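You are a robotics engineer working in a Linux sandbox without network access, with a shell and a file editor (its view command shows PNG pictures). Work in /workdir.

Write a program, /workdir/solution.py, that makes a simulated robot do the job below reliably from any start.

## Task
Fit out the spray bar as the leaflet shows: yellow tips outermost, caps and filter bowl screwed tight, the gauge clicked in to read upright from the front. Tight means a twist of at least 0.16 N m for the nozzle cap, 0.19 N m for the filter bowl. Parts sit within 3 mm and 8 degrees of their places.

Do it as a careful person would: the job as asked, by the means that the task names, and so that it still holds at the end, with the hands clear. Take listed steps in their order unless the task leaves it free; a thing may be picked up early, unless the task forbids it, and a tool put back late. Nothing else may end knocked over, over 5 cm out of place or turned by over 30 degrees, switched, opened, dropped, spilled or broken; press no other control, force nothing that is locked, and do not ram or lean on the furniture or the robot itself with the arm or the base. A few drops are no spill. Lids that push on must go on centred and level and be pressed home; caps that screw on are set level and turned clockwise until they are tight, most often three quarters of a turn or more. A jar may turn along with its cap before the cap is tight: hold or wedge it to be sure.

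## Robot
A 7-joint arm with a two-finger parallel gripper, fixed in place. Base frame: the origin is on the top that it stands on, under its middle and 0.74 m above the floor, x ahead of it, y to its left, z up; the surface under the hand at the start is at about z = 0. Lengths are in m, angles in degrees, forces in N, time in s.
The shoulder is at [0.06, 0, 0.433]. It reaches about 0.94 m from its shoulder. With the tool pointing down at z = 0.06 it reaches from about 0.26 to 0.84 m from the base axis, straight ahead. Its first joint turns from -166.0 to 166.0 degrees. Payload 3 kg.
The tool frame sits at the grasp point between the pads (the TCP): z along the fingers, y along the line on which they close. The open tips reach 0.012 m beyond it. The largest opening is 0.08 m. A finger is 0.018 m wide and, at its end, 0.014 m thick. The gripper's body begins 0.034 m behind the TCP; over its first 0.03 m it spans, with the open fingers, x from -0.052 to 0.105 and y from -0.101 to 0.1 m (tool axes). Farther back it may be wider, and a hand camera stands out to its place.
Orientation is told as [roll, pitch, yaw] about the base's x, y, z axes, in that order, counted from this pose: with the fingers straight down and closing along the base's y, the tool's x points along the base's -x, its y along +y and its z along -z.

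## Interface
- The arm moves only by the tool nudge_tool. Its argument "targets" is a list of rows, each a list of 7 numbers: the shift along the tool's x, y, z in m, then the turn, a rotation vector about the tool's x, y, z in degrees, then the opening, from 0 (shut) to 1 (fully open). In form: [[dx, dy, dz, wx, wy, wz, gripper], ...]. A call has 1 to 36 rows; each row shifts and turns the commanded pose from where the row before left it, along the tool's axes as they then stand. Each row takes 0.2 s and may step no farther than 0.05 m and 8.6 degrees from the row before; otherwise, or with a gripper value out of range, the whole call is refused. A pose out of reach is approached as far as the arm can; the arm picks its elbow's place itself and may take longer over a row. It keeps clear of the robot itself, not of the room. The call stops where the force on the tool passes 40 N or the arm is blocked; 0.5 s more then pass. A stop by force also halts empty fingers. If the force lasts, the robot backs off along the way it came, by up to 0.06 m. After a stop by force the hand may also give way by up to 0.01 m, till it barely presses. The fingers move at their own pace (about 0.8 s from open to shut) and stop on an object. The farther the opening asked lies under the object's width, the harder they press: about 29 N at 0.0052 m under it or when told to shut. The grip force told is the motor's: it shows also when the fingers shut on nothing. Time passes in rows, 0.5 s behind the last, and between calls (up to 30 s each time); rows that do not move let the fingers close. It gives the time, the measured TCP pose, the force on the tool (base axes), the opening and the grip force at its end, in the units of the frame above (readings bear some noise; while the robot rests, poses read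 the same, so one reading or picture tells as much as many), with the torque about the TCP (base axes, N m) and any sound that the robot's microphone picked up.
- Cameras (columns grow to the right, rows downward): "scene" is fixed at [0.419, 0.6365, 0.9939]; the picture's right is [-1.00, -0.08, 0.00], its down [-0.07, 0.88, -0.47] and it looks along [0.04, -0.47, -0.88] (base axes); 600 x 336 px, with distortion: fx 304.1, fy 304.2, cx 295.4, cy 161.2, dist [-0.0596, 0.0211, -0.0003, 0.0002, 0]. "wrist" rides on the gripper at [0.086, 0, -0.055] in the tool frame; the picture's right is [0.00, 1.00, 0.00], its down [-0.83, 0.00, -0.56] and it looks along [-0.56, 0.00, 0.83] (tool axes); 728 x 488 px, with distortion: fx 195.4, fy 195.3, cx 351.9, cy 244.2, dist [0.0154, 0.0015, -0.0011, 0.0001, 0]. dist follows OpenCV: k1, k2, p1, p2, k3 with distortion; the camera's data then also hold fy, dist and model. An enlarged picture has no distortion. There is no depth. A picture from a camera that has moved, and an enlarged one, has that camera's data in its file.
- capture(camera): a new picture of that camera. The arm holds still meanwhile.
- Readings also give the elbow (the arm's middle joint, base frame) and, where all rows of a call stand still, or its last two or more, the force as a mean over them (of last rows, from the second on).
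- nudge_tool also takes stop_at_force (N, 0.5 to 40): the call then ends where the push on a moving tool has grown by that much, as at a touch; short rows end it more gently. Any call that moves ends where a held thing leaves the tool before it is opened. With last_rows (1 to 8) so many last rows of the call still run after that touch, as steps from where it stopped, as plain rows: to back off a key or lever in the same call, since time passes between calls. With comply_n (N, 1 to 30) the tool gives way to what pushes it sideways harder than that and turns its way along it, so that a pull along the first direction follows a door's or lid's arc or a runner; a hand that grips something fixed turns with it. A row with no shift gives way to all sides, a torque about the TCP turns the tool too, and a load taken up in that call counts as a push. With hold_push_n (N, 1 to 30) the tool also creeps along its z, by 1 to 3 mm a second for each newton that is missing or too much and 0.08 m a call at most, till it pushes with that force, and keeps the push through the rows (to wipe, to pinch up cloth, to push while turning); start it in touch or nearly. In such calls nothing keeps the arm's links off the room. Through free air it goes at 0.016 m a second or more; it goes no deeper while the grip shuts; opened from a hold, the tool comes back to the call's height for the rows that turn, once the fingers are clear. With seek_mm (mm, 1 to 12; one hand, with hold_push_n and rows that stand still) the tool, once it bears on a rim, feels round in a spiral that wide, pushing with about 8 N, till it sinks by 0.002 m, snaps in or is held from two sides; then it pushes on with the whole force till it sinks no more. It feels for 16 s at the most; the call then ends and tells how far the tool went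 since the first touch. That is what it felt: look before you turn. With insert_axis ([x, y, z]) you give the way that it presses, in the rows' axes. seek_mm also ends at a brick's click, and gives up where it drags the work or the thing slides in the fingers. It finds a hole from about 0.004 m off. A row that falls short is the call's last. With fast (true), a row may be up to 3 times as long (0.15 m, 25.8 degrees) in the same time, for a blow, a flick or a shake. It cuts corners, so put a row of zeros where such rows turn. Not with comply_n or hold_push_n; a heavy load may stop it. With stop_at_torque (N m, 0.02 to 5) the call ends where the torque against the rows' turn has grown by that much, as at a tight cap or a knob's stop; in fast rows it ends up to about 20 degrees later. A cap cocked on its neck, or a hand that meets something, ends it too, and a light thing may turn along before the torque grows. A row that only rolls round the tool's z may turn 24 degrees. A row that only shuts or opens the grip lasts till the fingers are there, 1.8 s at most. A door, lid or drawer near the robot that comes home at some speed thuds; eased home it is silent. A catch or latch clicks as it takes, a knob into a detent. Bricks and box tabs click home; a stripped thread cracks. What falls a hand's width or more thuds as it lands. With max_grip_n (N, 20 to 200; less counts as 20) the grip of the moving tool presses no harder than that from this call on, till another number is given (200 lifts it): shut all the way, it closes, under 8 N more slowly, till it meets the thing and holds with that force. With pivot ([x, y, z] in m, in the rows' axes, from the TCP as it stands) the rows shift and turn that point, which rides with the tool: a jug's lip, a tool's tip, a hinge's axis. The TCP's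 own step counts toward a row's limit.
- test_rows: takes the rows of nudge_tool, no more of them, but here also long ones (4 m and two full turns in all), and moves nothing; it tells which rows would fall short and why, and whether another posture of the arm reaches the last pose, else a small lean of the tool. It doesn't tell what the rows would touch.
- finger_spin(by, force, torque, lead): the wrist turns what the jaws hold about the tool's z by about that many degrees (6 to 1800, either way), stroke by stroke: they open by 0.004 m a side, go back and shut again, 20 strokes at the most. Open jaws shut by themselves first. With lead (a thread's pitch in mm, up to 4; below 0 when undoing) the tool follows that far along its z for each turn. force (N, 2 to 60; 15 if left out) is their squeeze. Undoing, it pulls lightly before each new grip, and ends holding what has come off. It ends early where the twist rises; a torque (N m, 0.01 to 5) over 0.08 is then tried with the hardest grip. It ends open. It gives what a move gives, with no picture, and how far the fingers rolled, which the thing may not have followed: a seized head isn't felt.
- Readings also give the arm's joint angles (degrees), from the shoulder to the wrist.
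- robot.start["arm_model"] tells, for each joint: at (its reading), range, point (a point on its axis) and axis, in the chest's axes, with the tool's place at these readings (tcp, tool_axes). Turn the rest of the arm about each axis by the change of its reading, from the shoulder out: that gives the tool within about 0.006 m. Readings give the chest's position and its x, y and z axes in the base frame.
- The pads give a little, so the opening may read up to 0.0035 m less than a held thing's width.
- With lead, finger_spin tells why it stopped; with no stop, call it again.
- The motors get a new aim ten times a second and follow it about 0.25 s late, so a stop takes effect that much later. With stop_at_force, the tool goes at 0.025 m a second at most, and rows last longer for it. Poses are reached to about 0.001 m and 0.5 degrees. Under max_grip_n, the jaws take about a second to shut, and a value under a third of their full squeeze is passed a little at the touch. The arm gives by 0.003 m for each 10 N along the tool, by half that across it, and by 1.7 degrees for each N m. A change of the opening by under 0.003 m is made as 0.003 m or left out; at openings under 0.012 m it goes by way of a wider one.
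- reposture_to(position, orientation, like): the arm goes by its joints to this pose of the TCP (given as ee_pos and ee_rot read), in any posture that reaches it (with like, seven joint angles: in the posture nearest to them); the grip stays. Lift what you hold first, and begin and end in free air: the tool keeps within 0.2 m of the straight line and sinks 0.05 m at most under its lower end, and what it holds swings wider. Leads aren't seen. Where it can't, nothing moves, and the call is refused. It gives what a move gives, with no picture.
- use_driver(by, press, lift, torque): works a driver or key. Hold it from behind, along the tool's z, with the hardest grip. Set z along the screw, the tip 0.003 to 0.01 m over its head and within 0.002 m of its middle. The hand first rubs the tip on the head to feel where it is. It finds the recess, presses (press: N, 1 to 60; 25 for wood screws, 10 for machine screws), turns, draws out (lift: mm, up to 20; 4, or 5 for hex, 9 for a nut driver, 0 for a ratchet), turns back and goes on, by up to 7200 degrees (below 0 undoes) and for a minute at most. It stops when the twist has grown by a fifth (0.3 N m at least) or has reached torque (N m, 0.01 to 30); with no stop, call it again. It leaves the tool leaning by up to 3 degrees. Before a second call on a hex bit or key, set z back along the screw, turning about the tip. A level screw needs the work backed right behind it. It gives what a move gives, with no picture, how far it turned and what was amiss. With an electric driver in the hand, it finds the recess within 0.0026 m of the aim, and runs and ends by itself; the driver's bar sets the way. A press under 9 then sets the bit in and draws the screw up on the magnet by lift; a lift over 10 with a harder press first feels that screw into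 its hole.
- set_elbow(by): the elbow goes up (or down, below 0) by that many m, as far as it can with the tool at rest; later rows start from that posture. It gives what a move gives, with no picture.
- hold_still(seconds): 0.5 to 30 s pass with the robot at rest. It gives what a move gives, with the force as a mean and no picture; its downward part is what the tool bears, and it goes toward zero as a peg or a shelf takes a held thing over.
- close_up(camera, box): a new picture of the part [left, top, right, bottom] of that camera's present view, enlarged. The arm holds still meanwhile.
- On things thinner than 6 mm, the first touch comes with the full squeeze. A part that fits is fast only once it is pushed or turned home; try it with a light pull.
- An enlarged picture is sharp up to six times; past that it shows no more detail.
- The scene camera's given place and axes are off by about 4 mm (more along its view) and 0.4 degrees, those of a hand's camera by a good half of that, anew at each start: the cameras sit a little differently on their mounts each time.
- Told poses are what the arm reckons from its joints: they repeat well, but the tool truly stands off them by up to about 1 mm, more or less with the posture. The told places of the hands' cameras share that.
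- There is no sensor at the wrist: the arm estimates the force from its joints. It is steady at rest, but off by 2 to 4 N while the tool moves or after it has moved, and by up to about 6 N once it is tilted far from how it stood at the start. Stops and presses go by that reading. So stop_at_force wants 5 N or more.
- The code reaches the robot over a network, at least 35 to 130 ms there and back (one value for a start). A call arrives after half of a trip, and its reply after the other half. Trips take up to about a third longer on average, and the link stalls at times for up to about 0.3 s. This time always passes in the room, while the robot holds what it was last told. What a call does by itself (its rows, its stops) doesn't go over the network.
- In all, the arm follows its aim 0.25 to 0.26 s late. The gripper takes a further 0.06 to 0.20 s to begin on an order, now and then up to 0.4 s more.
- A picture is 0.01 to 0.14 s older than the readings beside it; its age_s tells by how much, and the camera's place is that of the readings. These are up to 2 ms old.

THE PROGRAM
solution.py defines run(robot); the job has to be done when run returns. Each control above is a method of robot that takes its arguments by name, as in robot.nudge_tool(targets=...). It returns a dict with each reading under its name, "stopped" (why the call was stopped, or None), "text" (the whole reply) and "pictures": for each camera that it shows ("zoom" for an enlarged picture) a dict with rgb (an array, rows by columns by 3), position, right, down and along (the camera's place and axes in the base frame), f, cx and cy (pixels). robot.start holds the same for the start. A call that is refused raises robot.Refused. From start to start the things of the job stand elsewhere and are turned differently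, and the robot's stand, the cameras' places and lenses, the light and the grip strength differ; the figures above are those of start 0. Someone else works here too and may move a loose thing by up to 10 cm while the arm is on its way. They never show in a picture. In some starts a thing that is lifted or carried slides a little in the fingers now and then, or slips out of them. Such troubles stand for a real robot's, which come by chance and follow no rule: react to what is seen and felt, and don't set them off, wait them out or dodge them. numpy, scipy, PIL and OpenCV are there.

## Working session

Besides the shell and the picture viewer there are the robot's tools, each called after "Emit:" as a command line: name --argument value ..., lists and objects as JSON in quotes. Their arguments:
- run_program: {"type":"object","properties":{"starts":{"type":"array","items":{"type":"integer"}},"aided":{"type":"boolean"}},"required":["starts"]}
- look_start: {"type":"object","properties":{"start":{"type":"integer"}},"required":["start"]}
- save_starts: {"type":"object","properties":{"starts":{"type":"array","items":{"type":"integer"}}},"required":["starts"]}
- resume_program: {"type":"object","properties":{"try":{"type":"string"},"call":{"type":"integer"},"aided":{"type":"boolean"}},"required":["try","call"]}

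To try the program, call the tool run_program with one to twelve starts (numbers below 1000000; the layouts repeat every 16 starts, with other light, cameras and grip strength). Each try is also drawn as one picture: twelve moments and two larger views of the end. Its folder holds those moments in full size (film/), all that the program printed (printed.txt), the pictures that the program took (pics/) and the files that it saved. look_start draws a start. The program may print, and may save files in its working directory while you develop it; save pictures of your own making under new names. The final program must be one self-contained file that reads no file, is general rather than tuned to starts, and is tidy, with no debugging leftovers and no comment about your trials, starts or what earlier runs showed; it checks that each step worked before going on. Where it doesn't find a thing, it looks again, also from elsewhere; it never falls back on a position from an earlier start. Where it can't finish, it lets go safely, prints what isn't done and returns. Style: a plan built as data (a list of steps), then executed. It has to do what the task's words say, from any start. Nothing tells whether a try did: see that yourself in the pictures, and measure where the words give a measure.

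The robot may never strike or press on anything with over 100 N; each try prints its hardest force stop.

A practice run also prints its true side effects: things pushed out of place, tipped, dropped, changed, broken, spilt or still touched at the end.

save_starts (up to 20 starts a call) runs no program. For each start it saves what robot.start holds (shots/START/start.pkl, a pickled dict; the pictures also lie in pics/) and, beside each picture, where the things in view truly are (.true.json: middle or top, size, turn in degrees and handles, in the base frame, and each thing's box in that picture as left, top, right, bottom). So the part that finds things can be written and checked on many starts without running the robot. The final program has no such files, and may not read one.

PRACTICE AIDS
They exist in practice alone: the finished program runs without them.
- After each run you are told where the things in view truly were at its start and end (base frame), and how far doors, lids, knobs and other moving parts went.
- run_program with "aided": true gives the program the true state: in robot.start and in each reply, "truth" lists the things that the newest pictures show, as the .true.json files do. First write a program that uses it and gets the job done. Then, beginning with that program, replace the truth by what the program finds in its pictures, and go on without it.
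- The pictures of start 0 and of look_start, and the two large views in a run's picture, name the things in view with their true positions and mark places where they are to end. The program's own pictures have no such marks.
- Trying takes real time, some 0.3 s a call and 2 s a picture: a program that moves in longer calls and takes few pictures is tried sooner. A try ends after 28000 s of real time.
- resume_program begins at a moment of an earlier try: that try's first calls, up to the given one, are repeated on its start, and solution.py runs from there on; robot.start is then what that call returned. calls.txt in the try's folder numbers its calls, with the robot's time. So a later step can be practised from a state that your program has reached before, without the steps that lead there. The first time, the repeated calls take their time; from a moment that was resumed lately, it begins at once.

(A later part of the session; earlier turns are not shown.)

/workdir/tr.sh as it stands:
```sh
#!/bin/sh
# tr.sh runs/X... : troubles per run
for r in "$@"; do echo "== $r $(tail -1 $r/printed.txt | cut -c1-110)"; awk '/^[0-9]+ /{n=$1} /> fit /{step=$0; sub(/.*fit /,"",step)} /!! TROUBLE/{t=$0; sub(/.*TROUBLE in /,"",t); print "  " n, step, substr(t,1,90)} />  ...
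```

```bash
cd /workdir && ls && ls runs | tail -20 && wc -l src/*.py && ./tr.sh runs/038*
```

```text
__pycache__
build.sh
cal0.npy
cal_0.npy
cal_16.npy
cal_32.npy
cal_48.npy
dev_common.py
dev_wrap.py
e1.py
e2.py
e3.py
e4.py
ed.py
ex1.py
ex2.py
ex3.py
ex4.py
ex5.py
ex6.py
ex7.py
exbase.py
exlib.py
fitshape.py
fs2.py
lg.sh
lib.py
m1.py
m2.py
m3.py
m4.py
m5.py
m6.py
meas.py
mk.sh
off.py
pics
runs
sh.sh
sheet.py
shots
solution.py
src
src_bak1
src_bak2
src_bak3
src_bak4
src_bak5
src_bak6
st.py
start0
t1.py
t10.py
t11.py
t12.py
t13.py
t14.py
t15.py
t16.py
t17.py
t18.py
t19.py
t2.py
t20.py
t21.py
t22.py
t23.py
t24.py
t25.py
t26.py
t27.py
t28.py
t29.py
t3.py
t30.py
t31.py
t32.py
t33.py
t34.py
t35.py
t36.py
t37.py
t38.py
t39.py
t4.py
t40.py
t41.py
t5.py
t6.py
t7.py
t8.py
t9.py
tools.py
tr.sh
v
vw.py
x_drop.py
x_four.py
x_gauge.py
x_last.py
x_probe.py
x_seek.py
x_survey.py
x_tip.py
034_start12
034_start13
034_start14
034_start15
034_start2
034_start4
034_start8
034_start9
035_start0
035_start3
035_start5
035_start6
035_start7
035_start8
036_start0
036_start11
037_start11
037_start5
038_start11
038_start5
   187 src/a_geometry.py
   397 src/b_vision.py
   349 src/c_bench.py
   177 src/d_arm.py
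   285 src/e_plan.py
   571 src/f_work.py
  1966 total
== runs/038_start11 Stopped because the fingers missed the seal. Not done: seal on port 2, seal on port 3, seal on port 4, yellow 
  219 (strainer port 3) put the strainer does not go into place
  225 (strainer port 3) put the strainer has turned in the fingers
  313 lift_off
  320 (seal port 1) put the seal is not in its place
  321 (seal port 1) set_down
  350 (seal port 1) take the fingers missed the seal
  427 lift_off
  434 (seal port 2) put the seal is not in its place
  435 (seal port 2) set_down
  466 (seal port 2) take the fingers missed the seal
     x2
  520 (seal port 2) measure_load the seal slipped out of the fingers
  537 (seal port 2) take the way to the seal is not free
  561 (seal port 2) take the fingers missed the seal
  578 (seal port 2) take the way to the seal is not free
  604 (seal port 2) measure_load the seal slipped out of the fingers
  621 (seal port 2) take the way to the seal is not free
  645 (seal port 2) take the fingers missed the seal
  662 (seal port 2) take the way to the seal is not free
  686 (seal port 2) take the fingers missed the seal
  703 (seal port 2) take the way to the seal is not free
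  727 (seal port 2) take the fingers missed the seal
     x2
  770 (seal port 2) take the way to the seal is not free
  794 (seal port 2) take the fingers missed the seal
== runs/038_start5 Stopped because the fingers missed the seal. Not done: seal on port 2, seal on port 3, seal on port 4, yellow 
  198 (strainer port 3) put the strainer does not go into place
  204 (strainer port 3) put the strainer has turned in the fingers
  288 lift_off
  295 (seal port 1) put the seal is not in its place
  296 (seal port 1) set_down
  325 (seal port 1) take the fingers missed the seal
     x6
  534 lift_off
  541 (seal port 2) put the seal is not in its place
  542 (seal port 2) set_down
  573 (seal port 2) take the fingers missed the seal
  590 (seal port 2) take the way to the seal is not free
  614 (seal port 2) take the fingers missed the seal
     x3
  683 (seal port 2) take the way to the seal is not free
  707 (seal port 2) take the fingers missed the seal
  724 (seal port 2) take the way to the seal is not free
  748 (seal port 2) take the fingers missed the seal
     x2
  791 (seal port 2) take the way to the seal is not free
  815 (seal port 2) take the fingers missed the seal
```

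```bash
cd /workdir && cat src/f_work.py
```

```text
# ---------------------------------------------------------------- the work

PLAN = [
    (STRAINER, 'port 1'), (SEAL, 'port 1'), (YELLOW_TIP, 'port 1'), (CAP, 'port 1'),
    (STRAINER, 'port 2'), (STRAINER, 'port 3'), (STRAINER, 'port 4'),
    (SEAL, 'port 2'), (SEAL, 'port 3'), (SEAL, 'port 4'),
    (BLUE_TIP, 'port 2'), (BLUE_TIP, 'port 3'), (YELLOW_TIP, 'port 4'),
    (CAP, 'port 2'), (CAP, 'port 3'), (CAP, 'port 4'),
    (ELEMENT, 'neck'), (BOWL, 'neck'), (GAUGE, 'coupler'),
]
ARM_GIVE = 0.0003     # m for each N along the tool
FINGER_TIPS = 0.012   # m beyond the TCP
THREAD_LEAD = 3       # mm for each turn
THREAD_LENGTH = 1200  # degrees from set on to tight, about
TRIES = 3             # to put a part on with one grip
NEEDLE_AT_REST = 220  # its bearing in the bar's frame when the dial reads upright from the front


@dataclass
class Load:
    """The part in the hand, with its pose in the tool frame."""
    kind: Kind
    held: Pose
    askew: bool = False
    needle: np.ndarray = None
    tries: int = 0

    @property
    def points(self):
        return Thing(self.kind, self.held).solid.skin(0.01)


class Fitter:
    def __init__(self, robot):
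        self.arm = Arm(robot)
        self.bench = self.planner = self.load = None
        self.tried = []

    # ---- moving and looking

    def travel(self, goal, posture):
        """Goes to a pose along a free route, and plans anew when the arm refuses a stretch."""
        refused = []
        while len(refused) < 5:
            route = self.planner.route(posture, self.load.points if self.load else None, refused)
            for frame, via in zip([*self.arm.model.frames(route)[:-1], goal], route):
                if not self.arm.swing(frame, via):
                    refused.append((self.arm.posture, via))
                    break
                self.check_grip()
            else:
                return
        raise Trouble('the arm refuses to go there')

    @contextmanager
    def visit(self, way):
        """Goes to the top of a way, and back there afterwards from wherever on it the hand is."""
        self.travel(way.goal.shifted(way.hover), way.posture)
        try:
            yield
        finally:
            self.withdraw(way)

    def withdraw(self, way):
        """Goes back up a way. A part that holds fast is let go."""
        arm = self.arm
        rise = way.goal.origin[2] + way.lift[2] - arm.aim.origin[2]
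        if rise > 0:
            lifted = arm.aim.shifted(UP * rise)
            if self.load and arm.move(lifted, 0.005, stop_at_force=18):
                self.let_go()
            arm.reach(lifted, 0.008)
        share = (way.goal.origin[2] + way.hover[2] - arm.aim.origin[2]) / (way.hover[2] - way.lift[2])
        if share > 0.05:
            arm.reach(arm.aim.shifted((way.hover - way.lift) * share), 0.02)

    def lookout(self, azimuth, reach, height):
        """A frame of the tool that looks down on the bench, with its posture (None if out of reach)."""
        model = self.arm.model
        frame = Frame(model.shoulder * (1, 1, 0) + level(azimuth) * reach + UP * height, tool_axes(azimuth, -15))
        origins, axes = frame.origin[None], frame.axes[None]
        postures, reached = model.inverse(origins, axes, model.seeds(origins, axes)[:, 0])
        return frame, postures[0] if reached[0] else None

    def survey(self):
        """Calibrates the camera on the fingers, finds the fixed things, then the sockets and the parts."""
        arm = self.arm
        arm.set_opening(0.08)
        views, fingers = [], []
        for azimuths in ((-60, 0, 60), (30, -30, -90, 90)):
            for azimuth in azimuths:
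                arm.swing(*self.lookout(azimuth, 0.36, 0.36))
                fingers.append(arm.picture(arm.tool.origin, 0.085))
                views.append(arm.look())
            try:
                arm.calibrate(fingers, views)
                self.bench = Bench(views)
                break
            except Trouble as trouble:
                last = trouble
        else:
            raise last
        self.planner = Planner(arm, self.bench)
        sightings = []
        for along in sorted((-0.15, 0.17, 0.5), key=lambda u: -bearing(self.bench.bar.outer([u, 0, 0]))):
            self.look_at(self.bench.bar.outer([along, 0, 0]))
            sightings += self.sight_sockets()
        self.bench.align_bar(sightings)

    def sight_sockets(self):
        """The places of the nearby sockets."""
        whole, sightings = View(self.arm.lens, self.arm.tool @ self.arm.mount, self.arm.blockers(self.arm.tool)), []
        for name, (_, _, _, (shape, height)) in SOCKETS.items():
            pose = self.bench.socket(name, height)
            if whole.shows(pose.foot[None], 0.008)[0] and angle_between(whole.camera.origin - pose.foot, UP) < 36:
                view = self.arm.look(pose.foot, 0.05)
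                pose, quality = shape.fit(shape.search(pose, view, 0.012)[0], view, (0.003, 0.003, 0.001))
                if quality > 0.7:
                    sightings.append((name, pose.foot))
        return sightings

    def look_at(self, point, height=0.3):
        """Goes to where the camera overlooks a point and notes the parts that it sees."""
        offset = (point - self.arm.model.shoulder) * (1, 1, 0)
        body, fingers = hand_points(0.08, 0.03)
        for back in (0., 0.08, 0.16, 0.24):
            frame, posture = self.lookout(bearing(offset), np.clip(np.linalg.norm(offset) - back, 0.36, 0.66 - back), height)
            if posture is not None and clearance(frame.outer(np.vstack([body, fingers])), self.bench.obstacles()).min() > 0.025:
                self.travel(frame, posture)
                self.arm.set_opening(0.08)
                self.bench.notice(self.arm.look(), self.arm.look)
                return

    def search(self, kind):
        """Looks all over the bench, from near to far, until a part of that kind turns up; last at those that were doubted."""
        bench, top = self.bench, self.bench.top
        points = top.frame.outer(patch(*(np.linspace(0.13 - half, half - 0.13, int(half / 0.11)) for half in top.high[:2])))
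        points += self.planner.chance.normal(0, 0.025, points.shape) * (1, 1, 0)
        for point in sorted(points, key=lambda point: np.linalg.norm(point - self.arm.tool.origin)):
            if bench.at_hand(kind):
                return
            self.look_at(point, 0.24)
        while bench.doubted and not bench.at_hand(kind):
            self.look_at(bench.doubted.pop().pose.foot, 0.2)
        if not bench.at_hand(kind):
            raise Trouble(f'no {kind.name} was found')

    def look_closely(self, shape, pose, span):
        """An enlarged view of something that should lie within a span of that pose."""
        middle, size = pose.at(shape.height / 2), max(shape.height, 2 * shape.radius)
        view = self.arm.look(middle, size + 0.02 + 2 * span)
        view.blockers += self.bench.screens(view.camera.origin, middle, 0.7 * size + span, pose)
        return view

    def measure(self, shape, pose, span, *doubts):
        return shape.locate(pose, self.look_closely(shape, pose, span), span, *doubts)

    def cost_of(self, way):
        """A way's cost, raised for each time that the like of it was tried in this step."""
        return way.cost + 3 * sum(np.linalg.norm(frame.origin - way.goal.origin) < 0.015
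                                  and angle_between(frame.axes[:, 0], way.goal.axes[:, 0]) < 25 for frame in self.tried)

    # ---- the part in the hand

    def is_holding(self):
        kind = self.load.kind
        return not self.arm.lost_hold and self.arm.gap > kind.width - (0.0011 if kind.squeeze else 0.004)

    def check_grip(self):
        if self.load and not self.is_holding():
            raise Trouble(f'the {self.load.kind.name} slipped out of the fingers')

    def measure_load(self):
        """Finds out how the part sits in the fingers now."""
        load, shape = self.load, self.load.kind.held
        if load.askew:
            return self.check_grip()
        view = self.arm.look(load.held.outer(self.arm.tool).at(shape.height / 2), max(shape.height, 2 * shape.radius) + 0.035)
        self.check_grip()
        pose = shape.follow(load.held.outer(view.tool), view, load.kind.play)
        if shape.likeness(pose, view) < 0.35:
            raise Trouble(f'the {load.kind.name} was not seen in the fingers')
        load.held = between_pads(pose.inner(view.tool))
        if load.kind is GAUGE and shape.legibility(pose, view) > (0.4 if load.needle is None else 0.6):
            load.needle = shape.needle(pose, view) @ view.tool.axes

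    # ---- taking a part

    def choose(self, kind, socket):
        """The best part of a kind and the way to take it."""
        seat = self.bench.socket(socket, kind.seat)
        turns = lattice(HEADINGS, [0] if kind.torque else LEANS)
        onward = np.full(len(turns), np.inf)
        for way in self.planner.placings(kind, socket, [grasp_frame(kind, seat, tool_axes(*angles)) for angles in turns]):
            onward[way.index] = way.cost
        things = sorted(self.bench.at_hand(kind), key=lambda thing: np.linalg.norm(thing.pose.foot - seat.foot))
        things = [thing for thing in things if thing.socket] or things
        best = np.inf, None, None
        for thing in things:
            for way in self.planner.grasps(thing):
                lean = upright_lean(thing.pose.inner(way.goal))
                fitting = np.abs(turns[:, 1] - lean) < (2 if kind.torque else 5.5)
                if kind is GAUGE:
                    fitting &= (np.abs((turns[:, 0] - way.heading + 180) % 360 - 180) < 6) & (lean < 5)
                direct = onward[fitting].min(initial=np.inf) + (lean / 30) ** 2
                by_bench = 5 + (max(lean - 22 - kind.slack, -50 - kind.slack - lean, 0) / 6) + (lean / 60) ** 2
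                best = min(best, (self.cost_of(way) + min(direct, by_bench), thing, way), key=lambda option: option[0])
            if best[0] < 1.5:
                break
        if best[1]:
            return best[1:]
        for thing in things:
            ways = self.planner.pinches(thing)
            if ways:
                return thing, min(ways, key=self.cost_of)
        for thing in things:
            for blocker in self.blockers(thing):
                ways = self.planner.grasps(blocker) or self.planner.pinches(blocker)
                if ways:
                    return blocker, min(ways, key=self.cost_of)
        self.bench.loose.remove(things[0])
        self.bench.doubted.append(things[0])
        raise Trouble(f'the hand has no way to the {kind.name}')

    def blockers(self, thing):
        """The loose parts nearby without which the hand would have a way to a part."""
        loose = self.bench.loose
        gaps = {other: np.linalg.norm(other.pose.foot - thing.pose.foot) for other in loose if other is not thing}
        for other in sorted((other for other in gaps if gaps[other] < 0.14), key=gaps.get):
            loose.remove(other)
            freed = self.planner.grasps(thing) or self.planner.pinches(thing)
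            loose.append(other)
            if freed:
                yield other

    def take(self, thing, way):
        arm, kind = self.arm, thing.kind
        arm.set_opening(opening_for(kind, way.askew))
        self.tried.append(way.goal)
        with self.visit(way):
            self.bench.notice(arm.look(), arm.look, thing)
            goal = self.aim_at(thing, way.goal, way.askew, again=False)
            if self.planner.clearances(*(np.array([value]) for value in (goal.origin, goal.axes, way.lift, way.hover)),
                                       arm.opening, self.bench.obstacles(thing.pose))[0] < 0.0003:
                self.tried.pop()
                raise Trouble(f'the way to the {kind.name} is not free')
            arm.reach(goal.shifted(way.hover))
            if arm.move(goal.shifted(way.lift), 0.01, stop_at_force=10) or arm.move(goal, 0.004, stop_at_force=10):
                raise Trouble(f'the hand met something on its way to the {kind.name}')
            if np.linalg.norm(goal.origin - arm.tool.origin) > 0.004:
                raise Trouble(f'the arm fell short of the {kind.name}')
            goal = self.aim_at(thing, goal, way.askew, again=True)
            if np.linalg.norm(goal.origin - arm.tool.origin) > 0.0012 and not way.askew:
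                arm.move(goal, 0.004, stop_at_force=10)
            self.bench.loose.remove(thing)
            self.close_on(thing, way.askew)
            if kind.torque and thing.socket:
                self.unscrew()
        if not self.load:
            self.bench.loose.append(thing)
            raise Trouble(f'the {kind.name} did not come with the hand')
        self.measure_load()

    def aim_at(self, thing, goal, askew, again):
        """Looks at a part, unless it is hidden from here, and corrects the frame to grip it in."""
        kind, shape, before, span = thing.kind, thing.shape, thing.pose, 0.003 if again else 0.008
        view = self.look_closely(shape, before, span)
        if view.shows(thing.solid.skin(0.005)).mean() < 0.4:
            return goal
        pose, likeness = shape.locate(before, view, span, (0, 0, 0) if abs(before.axis[2]) > 0.999 else (2, 2, 4))
        if likeness < (0.25 if again else 0.5):
            self.bench.loose.remove(thing)
            raise Trouble(f'the {kind.name} is no longer where it was')
        if again and likeness < 0.6:
            return goal
        thing.pose = pose
        if askew:
            sight, shift = unit(before.foot - view.camera.origin), thing.pose.at(kind.grip) - before.at(kind.grip)
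            shift = (shift - sight * (shift @ sight)) * (1, 1, 0)
            thing.pose = Pose(before.foot + shift, before.axis)
            return goal.shifted(shift)
        swivel = (bearing(thing.pose.axis) - bearing(goal.axes[:, 1])) % 180 - 90 if before.is_lying else 0
        return grasp_frame(kind, thing.pose, turn(UP * swivel) @ goal.axes)

    def close_on(self, thing, askew):
        arm, kind = self.arm, thing.kind
        held = thing.pose.inner(arm.tool)
        arm.set_opening(kind.squeeze)
        arm.lost_hold = False
        self.load = Load(kind, held if askew else between_pads(held), askew, tries=TRIES if thing.socket else 0)
        if not self.is_holding() or (arm.gap > 2 * kind.shape.radius + 0.002 and not askew):
            self.let_go()
            raise Trouble(f'the fingers missed the {kind.name}')

    # ---- putting it down on the bench

    def set_down(self):
        """Stands the part on a free spot, or lays it there if the hand cannot lean that far.
        A part that is held askew goes down as it came up."""
        arm, load, kind = self.arm, self.load, self.load.kind
        lean = upright_lean(load.held)
        leans = [lean - np.sign(lean) * tilt for tilt in (0, kind.slack / 2, kind.slack, 90, 80, 100, 110)]
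        for axes in [arm.tool.axes] if load.askew else [tool_axes(0, lean) for lean in leans if -62 < lean < 40]:
            for spot in self.planner.free_spots(kind, arm.tool.origin):
                goals = [self.resting_frame(turn(UP * heading) @ axes, spot) for heading in HEADINGS]
                ways = self.planner.ways(goals, 0.006, 0.072, opening_for(kind, load.askew), self.bench.obstacles(), load.points)
                if ways and ways[0].cost < 4:
                    return self.lower(min(ways, key=lambda way: way.cost + abs(self.misturn(way.goal.axes)) / 45), spot)
        raise Trouble(f'there is no room to put the {kind.name} down')

    def resting_frame(self, axes, spot):
        """The tool's frame with which the part in it just touches the bench at a spot."""
        shape, pose = self.load.kind.shape, self.load.held.outer(Frame(np.zeros(3), axes))
        lowest_pad = (axes @ PAD_MIDDLE)[2] - pad_reach(axes[2])
        return Frame(spot - np.r_[pose.at(shape.height / 2)[:2], min(shape.lowest_point(pose), lowest_pad - 0.001)], axes)

    def lower(self, way, spot):
        arm, bench, kind = self.arm, self.bench, self.load.kind
        with self.visit(way):
            with suppress(Trouble):
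                self.measure_load()
            self.check_grip()
            goal = self.resting_frame(way.goal.axes, spot)
            if not arm.move(goal.shifted(way.lift), 0.01, stop_at_force=10):
                arm.move(goal.shifted(UP * -0.001), 0.002, stop_at_force=6)
            pose = self.load.held.outer(arm.tool)
            self.let_go()
        rests = bench.resting_poses(kind, pose.at(kind.mark), kind.mark)
        bench.loose.append(Thing(kind, max(rests, key=lambda rest: rest.axis @ pose.axis)))
        bench.notice(arm.look(), arm.look)

    def let_go(self):
        self.arm.set_opening(opening_for(self.load.kind, self.load.askew))
        self.load = None

    # ---- putting it on the bar

    def way_to_socket(self, socket):
        """The way to the socket for the part as it is held, or None."""
        load, kind = self.load, self.load.kind
        if load.askew or load.tries >= TRIES or (kind.torque and abs(upright_lean(load.held)) > 3) or (kind is GAUGE and load.needle is None):
            return None
        seat = self.bench.socket(socket, kind.seat)
        goals = [self.seating_frame(heading, seat) for heading in (HEADINGS[:1] if kind is GAUGE else HEADINGS)]
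        ways = self.planner.placings(kind, socket, goals, load.points, self.peek(goals[0], socket)) \
            or self.planner.placings(kind, socket, goals, load.points)
        return min(ways, key=self.cost_of, default=None)

    def peek(self, goal, socket):
        """How far the part has to hover beyond its socket for the camera to see what it goes onto."""
        kind, (shape, height) = self.load.kind, self.load.kind.guide
        shown = shape.z[1:][shape.coloured]
        guide = Cylinder(self.bench.socket(socket, height + shown.min()), shape.radius, np.ptp(shown)).skin(1)
        for peek in np.arange(0, 0.05, 0.005):
            hover = goal.shifted(UP * (kind.entry - kind.seat + 0.016) + np.cross(goal.axes[:, 1], UP) * peek)
            rays = np.linspace(self.arm.mount.origin, hover.inner(guide), 40).reshape(-1, 3)
            if Thing(kind, self.load.held).solid.distance(rays).min() > 0:
                break
        return peek

    def seating_frame(self, heading, seat):
        """The tool's frame with which the part in it has the pose of the seat."""
        axes = upright_axes(self.load.held, heading)
        axes = turn(UP * -self.misturn(axes)) @ axes
        return Frame(seat.foot - axes @ self.load.held.foot, axes)

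    def misturn(self, axes):
        """With these tool axes: by how much a dial in the hand is turned from reading upright."""
        if self.load.needle is None:
            return 0.
        return (bearing(axes @ self.load.needle) - bearing(self.bench.bar.axes[:, 0]) - NEEDLE_AT_REST + 180) % 360 - 180

    def find_seat(self, kind, socket):
        """Where the part's foot belongs, by a look at what it goes onto."""
        shape, height = kind.guide
        expected = self.bench.socket(socket, height)
        pose, likeness = self.measure(shape, expected, 0.003, (0, 0, 0), 0.0005)
        if likeness < 0.5 or np.linalg.norm(pose.foot - expected.foot) > 0.004:
            pose = expected
        return Pose(np.r_[pose.foot[:2], kind.seat], UP)

    def put(self, socket, way):
        """Puts the part on and checks it. One that has left the hand over its socket is checked as well."""
        kind = self.load.kind
        seat, fast = self.bench.socket(socket, kind.seat), not kind.torque
        self.load.tries += 1
        self.tried.append(way.goal)
        self.arm.heard = ''
        try:
            with self.visit(way):
                self.measure_load()
                seat = self.find_seat(kind, socket)
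                self.insert(way, seat)
                fast = fast or self.screw()
                self.let_go()
        except Trouble:
            if (self.load and self.is_holding()) or np.linalg.norm(self.arm.tool.origin - way.goal.origin - way.hover) > 0.02:
                raise
            self.load = None
        self.check_seat(Thing(kind, seat, socket), way, fast)

    def insert(self, way, seat):
        """Brings the part down onto its seat. If it stops on a rim, the arm feels round for the way in."""
        arm, kind = self.arm, self.load.kind
        goal = self.seating_frame(way.heading, seat)
        if angle_between(goal.axes[:, 2], way.goal.axes[:, 2]) > (3 if kind.torque else 6):
            raise Trouble(f'the {kind.name} has turned in the fingers')
        arm.reach(goal.shifted(way.lift), 0.008)
        self.check_grip()
        arm.move(goal.shifted(UP * (kind.catch - kind.seat)), 0.003, stop_at_force=kind.push)
        if self.push_down(goal, kind.push) > kind.catch - kind.seat:
            arm.call('nudge_tool', targets=[[0.] * 6 + [arm.opening / 0.08]] * 3, hold_push_n=8, seek_mm=4,
                     insert_axis=(-UP @ arm.tool.axes).tolist())
            self.check_grip()
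            if self.push_down(goal, kind.push) > kind.catch - kind.seat:
                raise Trouble(f'the {kind.name} does not go into place')

    def push_down(self, goal, force):
        """Goes down to a frame, or until something has borne the force twice at one height. Gives the height left."""
        arm = self.arm
        for _ in range(4):
            before = arm.tool.origin[2]
            deepest = Frame(np.r_[arm.aim.origin[:2], goal.origin[2] - 0.001 - ARM_GIVE * force], goal.axes)
            if not arm.move(deepest, 0.0012, stop_at_force=force) or before - arm.tool.origin[2] < 0.0005:
                break
        return arm.tool.origin[2] - goal.origin[2]

    def screw(self):
        """Turns a part until the twist is reached and it turns no farther. Tells whether it has run down its thread."""
        arm, turned = self.arm, 0
        while turned < 3 * THREAD_LENGTH:
            stopped = arm.call('finger_spin', by=1440, force=15 if turned < THREAD_LENGTH - 300 else 30,
                               torque=self.load.kind.torque, lead=THREAD_LEAD)
            rolled = abs(arm.reply['fingers rolled'])
            turned += rolled
            if 'twist' in str(stopped) and (rolled < 10 or turned > THREAD_LENGTH + 200):
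                return turned > THREAD_LENGTH / 2
            if rolled < 10:
                break
        return False

    def unscrew(self):
        for _ in range(3):
            self.arm.call('finger_spin', by=-1800, force=30, torque=2 * self.load.kind.torque, lead=-THREAD_LEAD)
            if self.arm.gap < self.load.kind.width + 0.002:
                break
        self.arm.set_opening(self.load.kind.squeeze)

    # ---- checking it

    def check_seat(self, thing, way, fast):
        """Looks at a part that was put on, if in doubt again from above. One that isn't in its place is pressed home,
        or else counts as loose."""
        kind = thing.kind
        placed, seen = self.judge(thing)
        for other in [] if placed else self.ways_onto(thing):
            with self.visit(other):
                placed, seen = self.judge(thing)
        if kind is SEAL and not placed:
            self.lift_off(thing, way)
        elif not kind.torque and (not placed or (kind is GAUGE and 'snap' not in self.arm.heard)):
            placed = self.press_home(thing)
        if not (placed and fast):
            self.bench.loose += [seen] if seen and not self.load else []
            raise Trouble(f'the {kind.name} is not in its place')
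        self.bench.fitted.append(replace(thing, pose=self.bench.socket(thing.socket, kind.seat)))

    def judge(self, thing):
        """Whether a part on the bar shows where it belongs, and the part as it was seen, if at all."""
        pose, likeness = self.measure(thing.shape, thing.pose, 0.003, (3, 3, 0))
        off = pose.foot - thing.pose.foot
        placed = likeness > (0.45 if thing.kind.torque else 0.8) and angle_between(pose.axis, UP) < 8 \
            and np.hypot(*off[:2]) < 0.005 and abs(off[2]) < 0.0045
        return placed, replace(thing, pose=pose) if likeness > 0.45 else None

    def ways_onto(self, thing):
        """The best way, if there is any, to set the fingertips on top of a part on the bar."""
        goals = [Frame(thing.pose.at(thing.kind.shape.height + FINGER_TIPS), tool_axes(heading)) for heading in HEADINGS]
        return self.planner.ways(goals, 0.016, 0.03, opening_for(thing.kind), self.bench.obstacles(thing.pose))[:1]

    def press_home(self, thing):
        """Presses a part down with the fingertips. Tells whether they end where its top belongs."""
        for way in self.ways_onto(thing):
            with self.visit(way):
                self.arm.set_opening(thing.kind.stride)
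                return abs(self.push_down(way.goal.shifted(UP * -0.002), thing.kind.push + 5) - 0.002) < 0.0025
        return False

    def lift_off(self, seal, way):
        """Takes back a seal that may hang askew on the strainer's knob; pressing would only jam it."""
        hanging = Thing(SEAL, Pose(seal.pose.at(0.008), UP))
        with self.visit(way):
            self.arm.reach(way.goal.shifted(way.lift), 0.008)
            self.arm.move(way.goal.shifted(UP * 0.008), 0.003, stop_at_force=7)
            self.close_on(hanging, askew=True)

    def inspect(self, socket):
        """Looks whether the parts that were put on a socket are still there, unless a loose one covers them."""
        bench = self.bench
        if any(thing.socket == socket for thing in bench.loose):
            return
        for thing in [thing for thing in reversed(bench.fitted) if thing.socket == socket]:
            for way in self.ways_onto(thing):
                with self.visit(way):
                    if self.judge(thing)[1]:
                        return
                bench.fitted.remove(thing)

    # ---- one step of the plan

    def pending(self):
        done = [(thing.kind, thing.socket) for thing in self.bench.fitted] if self.bench else []
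        return [step for step in PLAN if step not in done]

    def fit(self, kind, socket):
        """Takes a part and puts it on, by way of the bench if it needs another grip, for as long as there is hope.
        Leaves off if an earlier step has come undone."""
        self.tried, troubles = [], Counter()
        for _ in range(20):
            try:
                if not self.load:
                    if troubles:
                        self.inspect(socket)
                    if self.pending()[0] != (kind, socket):
                        return
                    self.search(kind)
                    self.take(*self.choose(kind, socket))
                way = self.load.kind is kind and self.way_to_socket(socket)
                if way:
                    return self.put(socket, way)
                self.set_down()
            except Trouble as trouble:
                troubles[str(trouble)] += 1
                if troubles[str(trouble)] > 7:
                    raise
                self.recover()
        raise Trouble(max(troubles, key=troubles.get, default=f'the {kind.name} could not be gripped the right way'))

    def recover(self):
        """Lets things come to rest and, with an empty hand, looks at what lies under it."""
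        self.arm.call('hold_still', seconds=2.)
        if self.load and not self.is_holding():
            self.load = None
        if not self.load:
            with suppress(Trouble):
                self.look_at(self.arm.tool.origin, 0.22)

    def retire(self):
        """Puts down whatever the hand still holds and takes the hand up, clear of the bench."""
        with suppress(Trouble):
            if self.load and self.is_holding():
                self.set_down()
            self.load = None
            if self.planner:
                self.travel(*self.lookout(bearing(self.arm.tool.origin), 0.36, 0.36))


def run(robot):
    fitter, reason = Fitter(robot), 'parts keep coming off'
    try:
        fitter.survey()
        for _ in range(2 * len(PLAN)):
            if fitter.pending():
                fitter.fit(*fitter.pending()[0])
    except Trouble as trouble:
        reason = trouble
    fitter.retire()
    if fitter.pending():
        print(f'Stopped because {reason}. Not done:', ', '.join(f'{kind.name} on {socket}' for kind, socket in fitter.pending()))
```

```bash
cd /workdir && cat src/e_plan.py
```

```text
# ---------------------------------------------------------------- planning

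HEADINGS, LEANS = np.arange(0, 360, 10), np.arange(-90, 71, 10)
TRAVEL_LAYER = Box(BASE, (-2, -2, -1), (2, 2, 0.048))


def hand_points(gap, pitch):
    """Points on the hand's body and on its fingers, in the tool frame."""
    return (np.vstack([box.skin(pitch) for box in HAND_BODY]),
            np.vstack([box.skin(pitch / 2) for box in finger_boxes(gap)]))


def room(origins, axes, points, obstacles, floor=0.):
    """For each pose of the tool: how far the points that ride with it stay from the obstacles, if over the floor."""
    nearest, span = np.full(len(origins), 0.05), np.linalg.norm(points, axis=1).max()
    placed = points @ axes.transpose(0, 2, 1) + origins[:, None]
    for obstacle in obstacles:
        near = (obstacle.distance(origins) < span + nearest) & (nearest > floor)
        if near.any():
            nearest[near] = np.minimum(nearest[near], obstacle.distance(placed[near]).min(1))
    return nearest


def pad_reach(direction):
    """How far a pad reaches from its middle along a direction of the tool frame."""
    return np.abs(direction[..., ::2]) @ PAD_HALF[::2]


def grasp_frame(kind, pose, axes):
    """The tool's frame for holding a part with given tool axes, with the pads clear of the bench."""
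    upside_down = pose.axis[2] < -0.9
    middle = pose.at(kind.waist[0] + 0.004 if upside_down else max(kind.grip, kind.lowest + pad_reach(pose.axis @ axes)))
    middle[2] = max(middle[2], 0.0012 + pad_reach(axes[2]))
    return Frame(middle - axes @ PAD_MIDDLE, axes)


def bite(thing, origins, axes):
    """For each pose of the tool: how far inside both pads the part's waist comes to lie."""
    kind, pose = thing.kind, thing.pose
    aside = unit(axes[:, :, 1] - (axes[:, :, 1] @ pose.axis)[:, None] * pose.axis) * kind.width / 2
    line = pose.at(np.linspace(*kind.waist, 12)[:, None])
    depths = [PAD_HALF - np.abs((line + (side * aside - origins)[:, None]) @ axes - PAD_MIDDLE) for side in (-1, 1)]
    return np.min(depths, -1).max(-1).min(0)


def opening_for(kind, askew=False):
    return 2 * kind.shape.radius + 0.011 + 0.006 * askew


def between_pads(held):
    """The pose, in the tool frame, into which the closing fingers bring a part."""
    return Pose(held.foot * (1, 0, 1), unit(held.axis * (1, 0, 1)))


def upright_lean(held):
    """The tool's lean at which a held part stands upright."""
    return np.degrees(np.arctan2(-held.axis[0], -held.axis[2]))


def upright_axes(held, heading):
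    """Tool axes near a heading with which a held part stands upright."""
    axes = tool_axes(heading, upright_lean(held))
    return turn(np.degrees(np.cross(axes @ held.axis, UP))) @ axes


def shortest_path(postures, is_free):
    """The indices that lead from the first posture to the second on free straight lines, or None."""
    steps = np.abs(postures[:, None] - postures) * (1, 1.5, 1, 1.5, 0.5, 0.5, 0.2)
    lengths, checked = np.linalg.norm(steps, axis=2) + 15, set()
    for _ in range(400):
        total, before = dijkstra(lengths, indices=1, return_predecessors=True)
        if np.isinf(total[0]):
            break
        path = [0]
        while path[-1] != 1:
            path.append(before[path[-1]])
        for a, b in set(zip(path, path[1:])) - checked:
            line = np.linspace(postures[a], postures[b], int(np.abs(postures[a] - postures[b]).max() / 2) + 3)
            if not (is_free(line[::6]).all() and is_free(line).all()):
                lengths[a, b] = lengths[b, a] = np.inf
                break
            checked.add((a, b))
        else:
            return path
    return None


@dataclass
class Way:
    """How the hand gets to a goal: it hovers in a posture, goes straight to a point over the goal, then down."""
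    goal: Frame
    lift: np.ndarray
    hover: np.ndarray
    posture: np.ndarray
    cost: float
    index: int
    askew: bool = False

    @property
    def heading(self):
        return bearing(self.goal.axes[:, 1]) - 90


class Planner:
    def __init__(self, arm, bench):
        self.arm, self.bench, self.model = arm, bench, arm.model
        self.chance = np.random.default_rng(0)

    def clearances(self, origins, axes, lifts, hovers, gap, obstacles, load=None):
        """The least room that the hand, and its load above the goal, have along each way."""
        body, fingers = hand_points(gap, 0.014)
        least = np.full(len(origins), 0.05)
        for shift, loaded in ((0 * lifts, False), (lifts, False), *((lifts + (hovers - lifts) * k / 4, True) for k in range(1, 5))):
            free = least > 0
            if free.any():
                at, turned = (origins + shift)[free], axes[free]
                riders = np.vstack([fingers, load]) if loaded and load is not None else fingers
                least[free] = np.minimum(least[free], np.minimum(room(at, turned, body, [self.bench.top] + obstacles),
                                                                 room(at, turned, riders, obstacles)))
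        return least

    def posture_costs(self, postures):
        margin = np.minimum(postures - self.model.low, self.model.high - postures)
        stretched = np.maximum(62 - postures[:, 3], 0)
        return (np.maximum(14 - margin, 0) ** 2).sum(1) / 100 + (stretched / 14) ** 2 + np.abs(postures[:, [2, 4]]).sum(1) / 200

    def solve(self, origins, axes, postures, obstacles):
        """Postures near the given ones for poses of the tool, and their costs: infinite where they won't do."""
        postures, reached = self.model.inverse(origins, axes, postures)
        links = self.model.link_clearance(postures, [self.bench.top] + obstacles)
        costs = self.posture_costs(postures) + np.maximum(1 - links / 0.03, 0)
        return postures, np.where(reached & (links > 0.003) & (postures[:, 3] > 28), costs, np.inf)

    def postures(self, origins, axes, obstacles, floor=0.):
        """The postures for those poses of the tool that leave room for the hand: the pose's index, posture and cost."""
        indices = np.flatnonzero(room(origins, axes, hand_points(0, 0.06)[0], [self.bench.top] + obstacles, floor) > floor)
        if not len(indices):
            return indices, np.zeros((0, 7)), np.zeros(0)
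        seeds = self.model.seeds(origins[indices], axes[indices])
        indices = np.repeat(indices, seeds.shape[1])
        postures, costs = self.solve(origins[indices], axes[indices], seeds.reshape(-1, 7), obstacles)
        return tuple(array[np.isfinite(costs)] for array in (indices, postures, costs))

    def ways(self, goals, lift, rise, gap, obstacles, load=None, peek=0.):
        """The free ways to the goals, best first. The hand hovers by rise over a goal and by peek beyond it,
        or back along the fingers, and comes down the last stretch by lift."""
        origins, axes = np.array([goal.origin for goal in goals]), np.array([goal.axes for goal in goals])
        indices, postures, costs = self.postures(origins, axes, obstacles)
        options = []
        for index in np.unique(indices):
            _, across, along = axes[index].T
            if abs(across[2]) < 0.1:
                options.append((index, UP * rise + np.cross(across, UP) * peek))
            if 0.4 < -along[2] < 0.99 and not peek:
                options.append((index, UP * lift + along * (rise - lift) / along[2]))
        if not options:
            return []
        chosen, hovers = map(np.array, zip(*options))
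        spare = self.clearances(origins[chosen], axes[chosen], UP * lift + 0 * hovers, hovers, gap, obstacles, load)
        option, row = np.nonzero((chosen[:, None] == indices) & (spare[:, None] > 0.0015))
        if not len(row):
            return []
        indices, hovers, spare = chosen[option], hovers[option], spare[option]
        postures, hover_costs = self.solve(origins[indices] + hovers, axes[indices], postures[row], obstacles)
        aside = np.abs((bearing(axes[indices, :, 1]) - bearing(origins[indices] - self.model.shoulder) + 90) % 360 - 180)
        costs = np.maximum(costs[row], hover_costs) + 3 * np.maximum(1 - spare / 0.012, 0) ** 2 + aside / 500 + np.hypot(*hovers[:, :2].T)
        found = {}
        for k in np.argsort(costs)[:np.isfinite(costs).sum()]:
            found.setdefault(indices[k], Way(goals[indices[k]], UP * lift, hovers[k], postures[k], costs[k], indices[k]))
        return list(found.values())

    def approaches(self, thing, goals, obstacles, askew=False):
        """The ways to the goals, from where the fingers hover well over a loose part."""
        rise = max(0.084, thing.solid.skin(1)[:, 2].max() + 0.035) - np.median([goal.origin[2] for goal in goals])
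        rise = max(rise, 0.072 - min(thing.pose.foot[2], 0.015))
        lift = {GAUGE: 0.024, SEAL: 0.01}.get(thing.kind, 0. if askew else 0.004)
        return self.ways(goals, lift, rise, opening_for(thing.kind, askew), obstacles)

    def grasps(self, thing):
        """The ways to take hold of a loose part with the pads square to it."""
        kind, pose = thing.kind, thing.pose
        if pose.is_lying:
            turns = lattice(bearing(pose.axis) + np.array([0, 180]), np.arange(-60, 41, 4))
        else:
            turns = lattice(HEADINGS, np.arange(-60, 41, 10))
        goals = [grasp_frame(kind, pose, tool_axes(*angles)) for angles in turns]
        rims = kind.shape.rims(pose)
        goals = [goal for goal in goals if clearance(goal.inner(rims), HAND_BODY).min() > 0.003]
        return self.approaches(thing, goals, self.bench.obstacles(pose))

    def pinches(self, thing):
        """The ways to get a part out of a tight corner, with the hand askew to it. Heading, lean, roll and
        the part's place on the pads are varied round those that leave the most room and hold it best."""
        thing.settle()
        kind, pose, ways = thing.kind, thing.pose, []
        obstacles = self.bench.obstacles(pose)
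        trials = lattice(np.arange(0, 360, 8), np.arange(-66, 41, 6), np.arange(-32, 33, 8), [0], [0], [0])
        for spread in (1, 0.8, 0.6, 0.45, 0.3, 0.2, 0.15, 0):
            axes = turn(trials[:, :1] * UP) @ turn(trials[:, 1:2] * (0, -1, 0)) @ TOOL_DOWN @ turn(trials[:, 2:3] * (1, 0, 0))
            origins = pose.at(kind.waist.mean()) - axes @ PAD_MIDDLE + trials[:, 3:]
            skews, bites = np.abs(axes[:, :, 1] @ pose.axis), bite(thing, origins, axes)
            rows = np.flatnonzero((skews < 0.6) & (bites > 0.003))
            indices, _, costs = self.postures(origins[rows], axes[rows], obstacles, -0.02)
            strain = np.full(len(trials), np.inf)
            np.minimum.at(strain, rows[indices], costs)
            rows = np.flatnonzero(np.isfinite(strain))
            if not len(rows):
                return []
            points = np.vstack(hand_points(opening_for(kind, True), 0.005 + 0.012 * spread))
            spare = np.minimum(room(origins[rows], axes[rows], points, [self.bench.top, thing.solid, *obstacles], -0.02), 0.008)
            aside = np.abs(((pose.at(kind.waist.mean()) - origins[rows]) * axes[rows, :, 1]).sum(1))
            flaws = (0.004 * skews[rows] + 0.2 * aside - np.minimum(2 * spare, 0.005 + 0.2 * spare)
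                     - 0.8 * np.minimum(bites[rows], 0.007)) / MM + 0.3 * strain[rows]
            best = np.argsort(flaws)[:40]
            rows, flaws, spare = rows[best], flaws[best], spare[best]
            if spread < 0.5:
                ways += [replace(way, askew=True, cost=way.cost + flaws[way.index]) for way in
                         self.approaches(thing, list(map(Frame, origins[rows], axes[rows])), obstacles, True) if spare[way.index] > 0.001]
            changes = self.chance.normal(0, spread, (25, len(rows), 6)) * (4, 4, 4, 0.003, 0.003, 0.003)
            trials = np.vstack([trials[rows], *(trials[rows] + changes)])
        return ways

    def placings(self, kind, socket, goals, load=None, peek=0.):
        """The ways to bring a part to its socket with the tool at one of the goals."""
        way_in = kind.entry - kind.seat
        return self.ways(goals, way_in + 0.004, way_in + 0.016, opening_for(kind),
                         self.bench.obstacles(self.bench.socket(socket)), load, peek)

    def free_spots(self, kind, near):
        """Places on the bench where a part can stand and be taken from straight above, the handiest first."""
        spots = patch(np.arange(-0.3, 0.8, 0.02), np.arange(-0.7, 0.7, 0.02))
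        reach = np.linalg.norm((spots - self.model.shoulder)[:, :2], axis=1)
        spots = spots[self.bench.holds(spots[:, :2], 0.08) & (reach > 0.31) & (reach < 0.66)]
        obstacles = self.bench.obstacles()
        low = clearance(spots + UP * 0.01, obstacles) - kind.shape.radius
        high = clearance(spots + UP * 0.09, [*self.bench.leaflet, *self.bench.walls(), *ROBOT_BODY])
        costs = np.linalg.norm(spots - near, axis=1) + 8 * np.maximum(0.08 - low, 0) + 4 * np.maximum(0.16 - high, 0)
        chosen = []
        for spot in spots[np.argsort(costs)][np.sort(costs) < 1.2]:
            if len(chosen) < 8 and all(np.linalg.norm(spot - other) > 0.06 for other in chosen):
                chosen.append(spot)
        return chosen

    def route(self, posture, load, refused):
        """Postures that lead from the arm's to the given one on free straight lines of the joints.
        They keep off the beginnings of the refused stretches."""
        points = np.vstack([*hand_points(self.arm.gap, 0.03), *([] if load is None else [load])])
        obstacles = self.bench.obstacles()

        def spare(postures):
            tcp, axes, _, _ = self.model.forward(postures)
            return tcp, np.minimum(room(tcp, axes, points, obstacles + [TRAVEL_LAYER]),
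                                   self.model.link_clearance(postures, obstacles + [self.bench.top]))

        ends = np.array([self.arm.posture, posture])
        end_points, end_room = spare(ends)

        def is_free(postures):
            tcp, free = spare(postures)
            needed = (end_room - 0.003 + 0.15 * np.linalg.norm(tcp[:, None] - end_points, axis=2)).min(1)
            for start, end in refused:
                barrier = start + unit(end - start) * min(10, np.linalg.norm(end - start) / 2)
                free[np.linalg.norm(postures - barrier, axis=1) < 0.9 * np.linalg.norm(barrier - start)] = -1
            return free > np.minimum(needed, 0.02)

        for scatter in (0, 25, 70):
            nodes = self.waypoints(ends, scatter)
            nodes = np.vstack([ends, nodes[is_free(nodes)]])
            path = shortest_path(nodes, is_free)
            if path:
                return nodes[path[1:]]
        raise Trouble('the arm has no free route')

    def waypoints(self, ends, scatter):
        """Postures above two given ones and between them, and a number that are scattered round each."""
        tcp, axes, _, _ = self.model.forward(ends)
        raised = [self.model.inverse(tcp + UP * rise, axes, ends) for rise in (0.025, 0.06, 0.12, 0.2)]
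        high = self.model.seeds(tcp, axes)[:, 0] * (1, 0, 0, 0, 0, 0, 1) + (0, -12, 0, 132, 0, 56, 0)
        blends = [np.linspace(*(ends + (high - ends) * share), 4) for share in (0.06, 0.12, 0.2, 0.35, 0.6, 1)]
        blends += [ends + (high - ends) * (0, share, 0, share, 0, 0, 0) for share in (0.5, 1)]
        blends += list(ends + (high - ends) * self.chance.random((scatter, 2, 7)) + self.chance.normal(0, 15, (scatter, 2, 7)))
        nodes = np.vstack([postures[reached] for postures, reached in raised] + blends)
        return np.clip(nodes, self.model.low + 3, self.model.high - 3)
```

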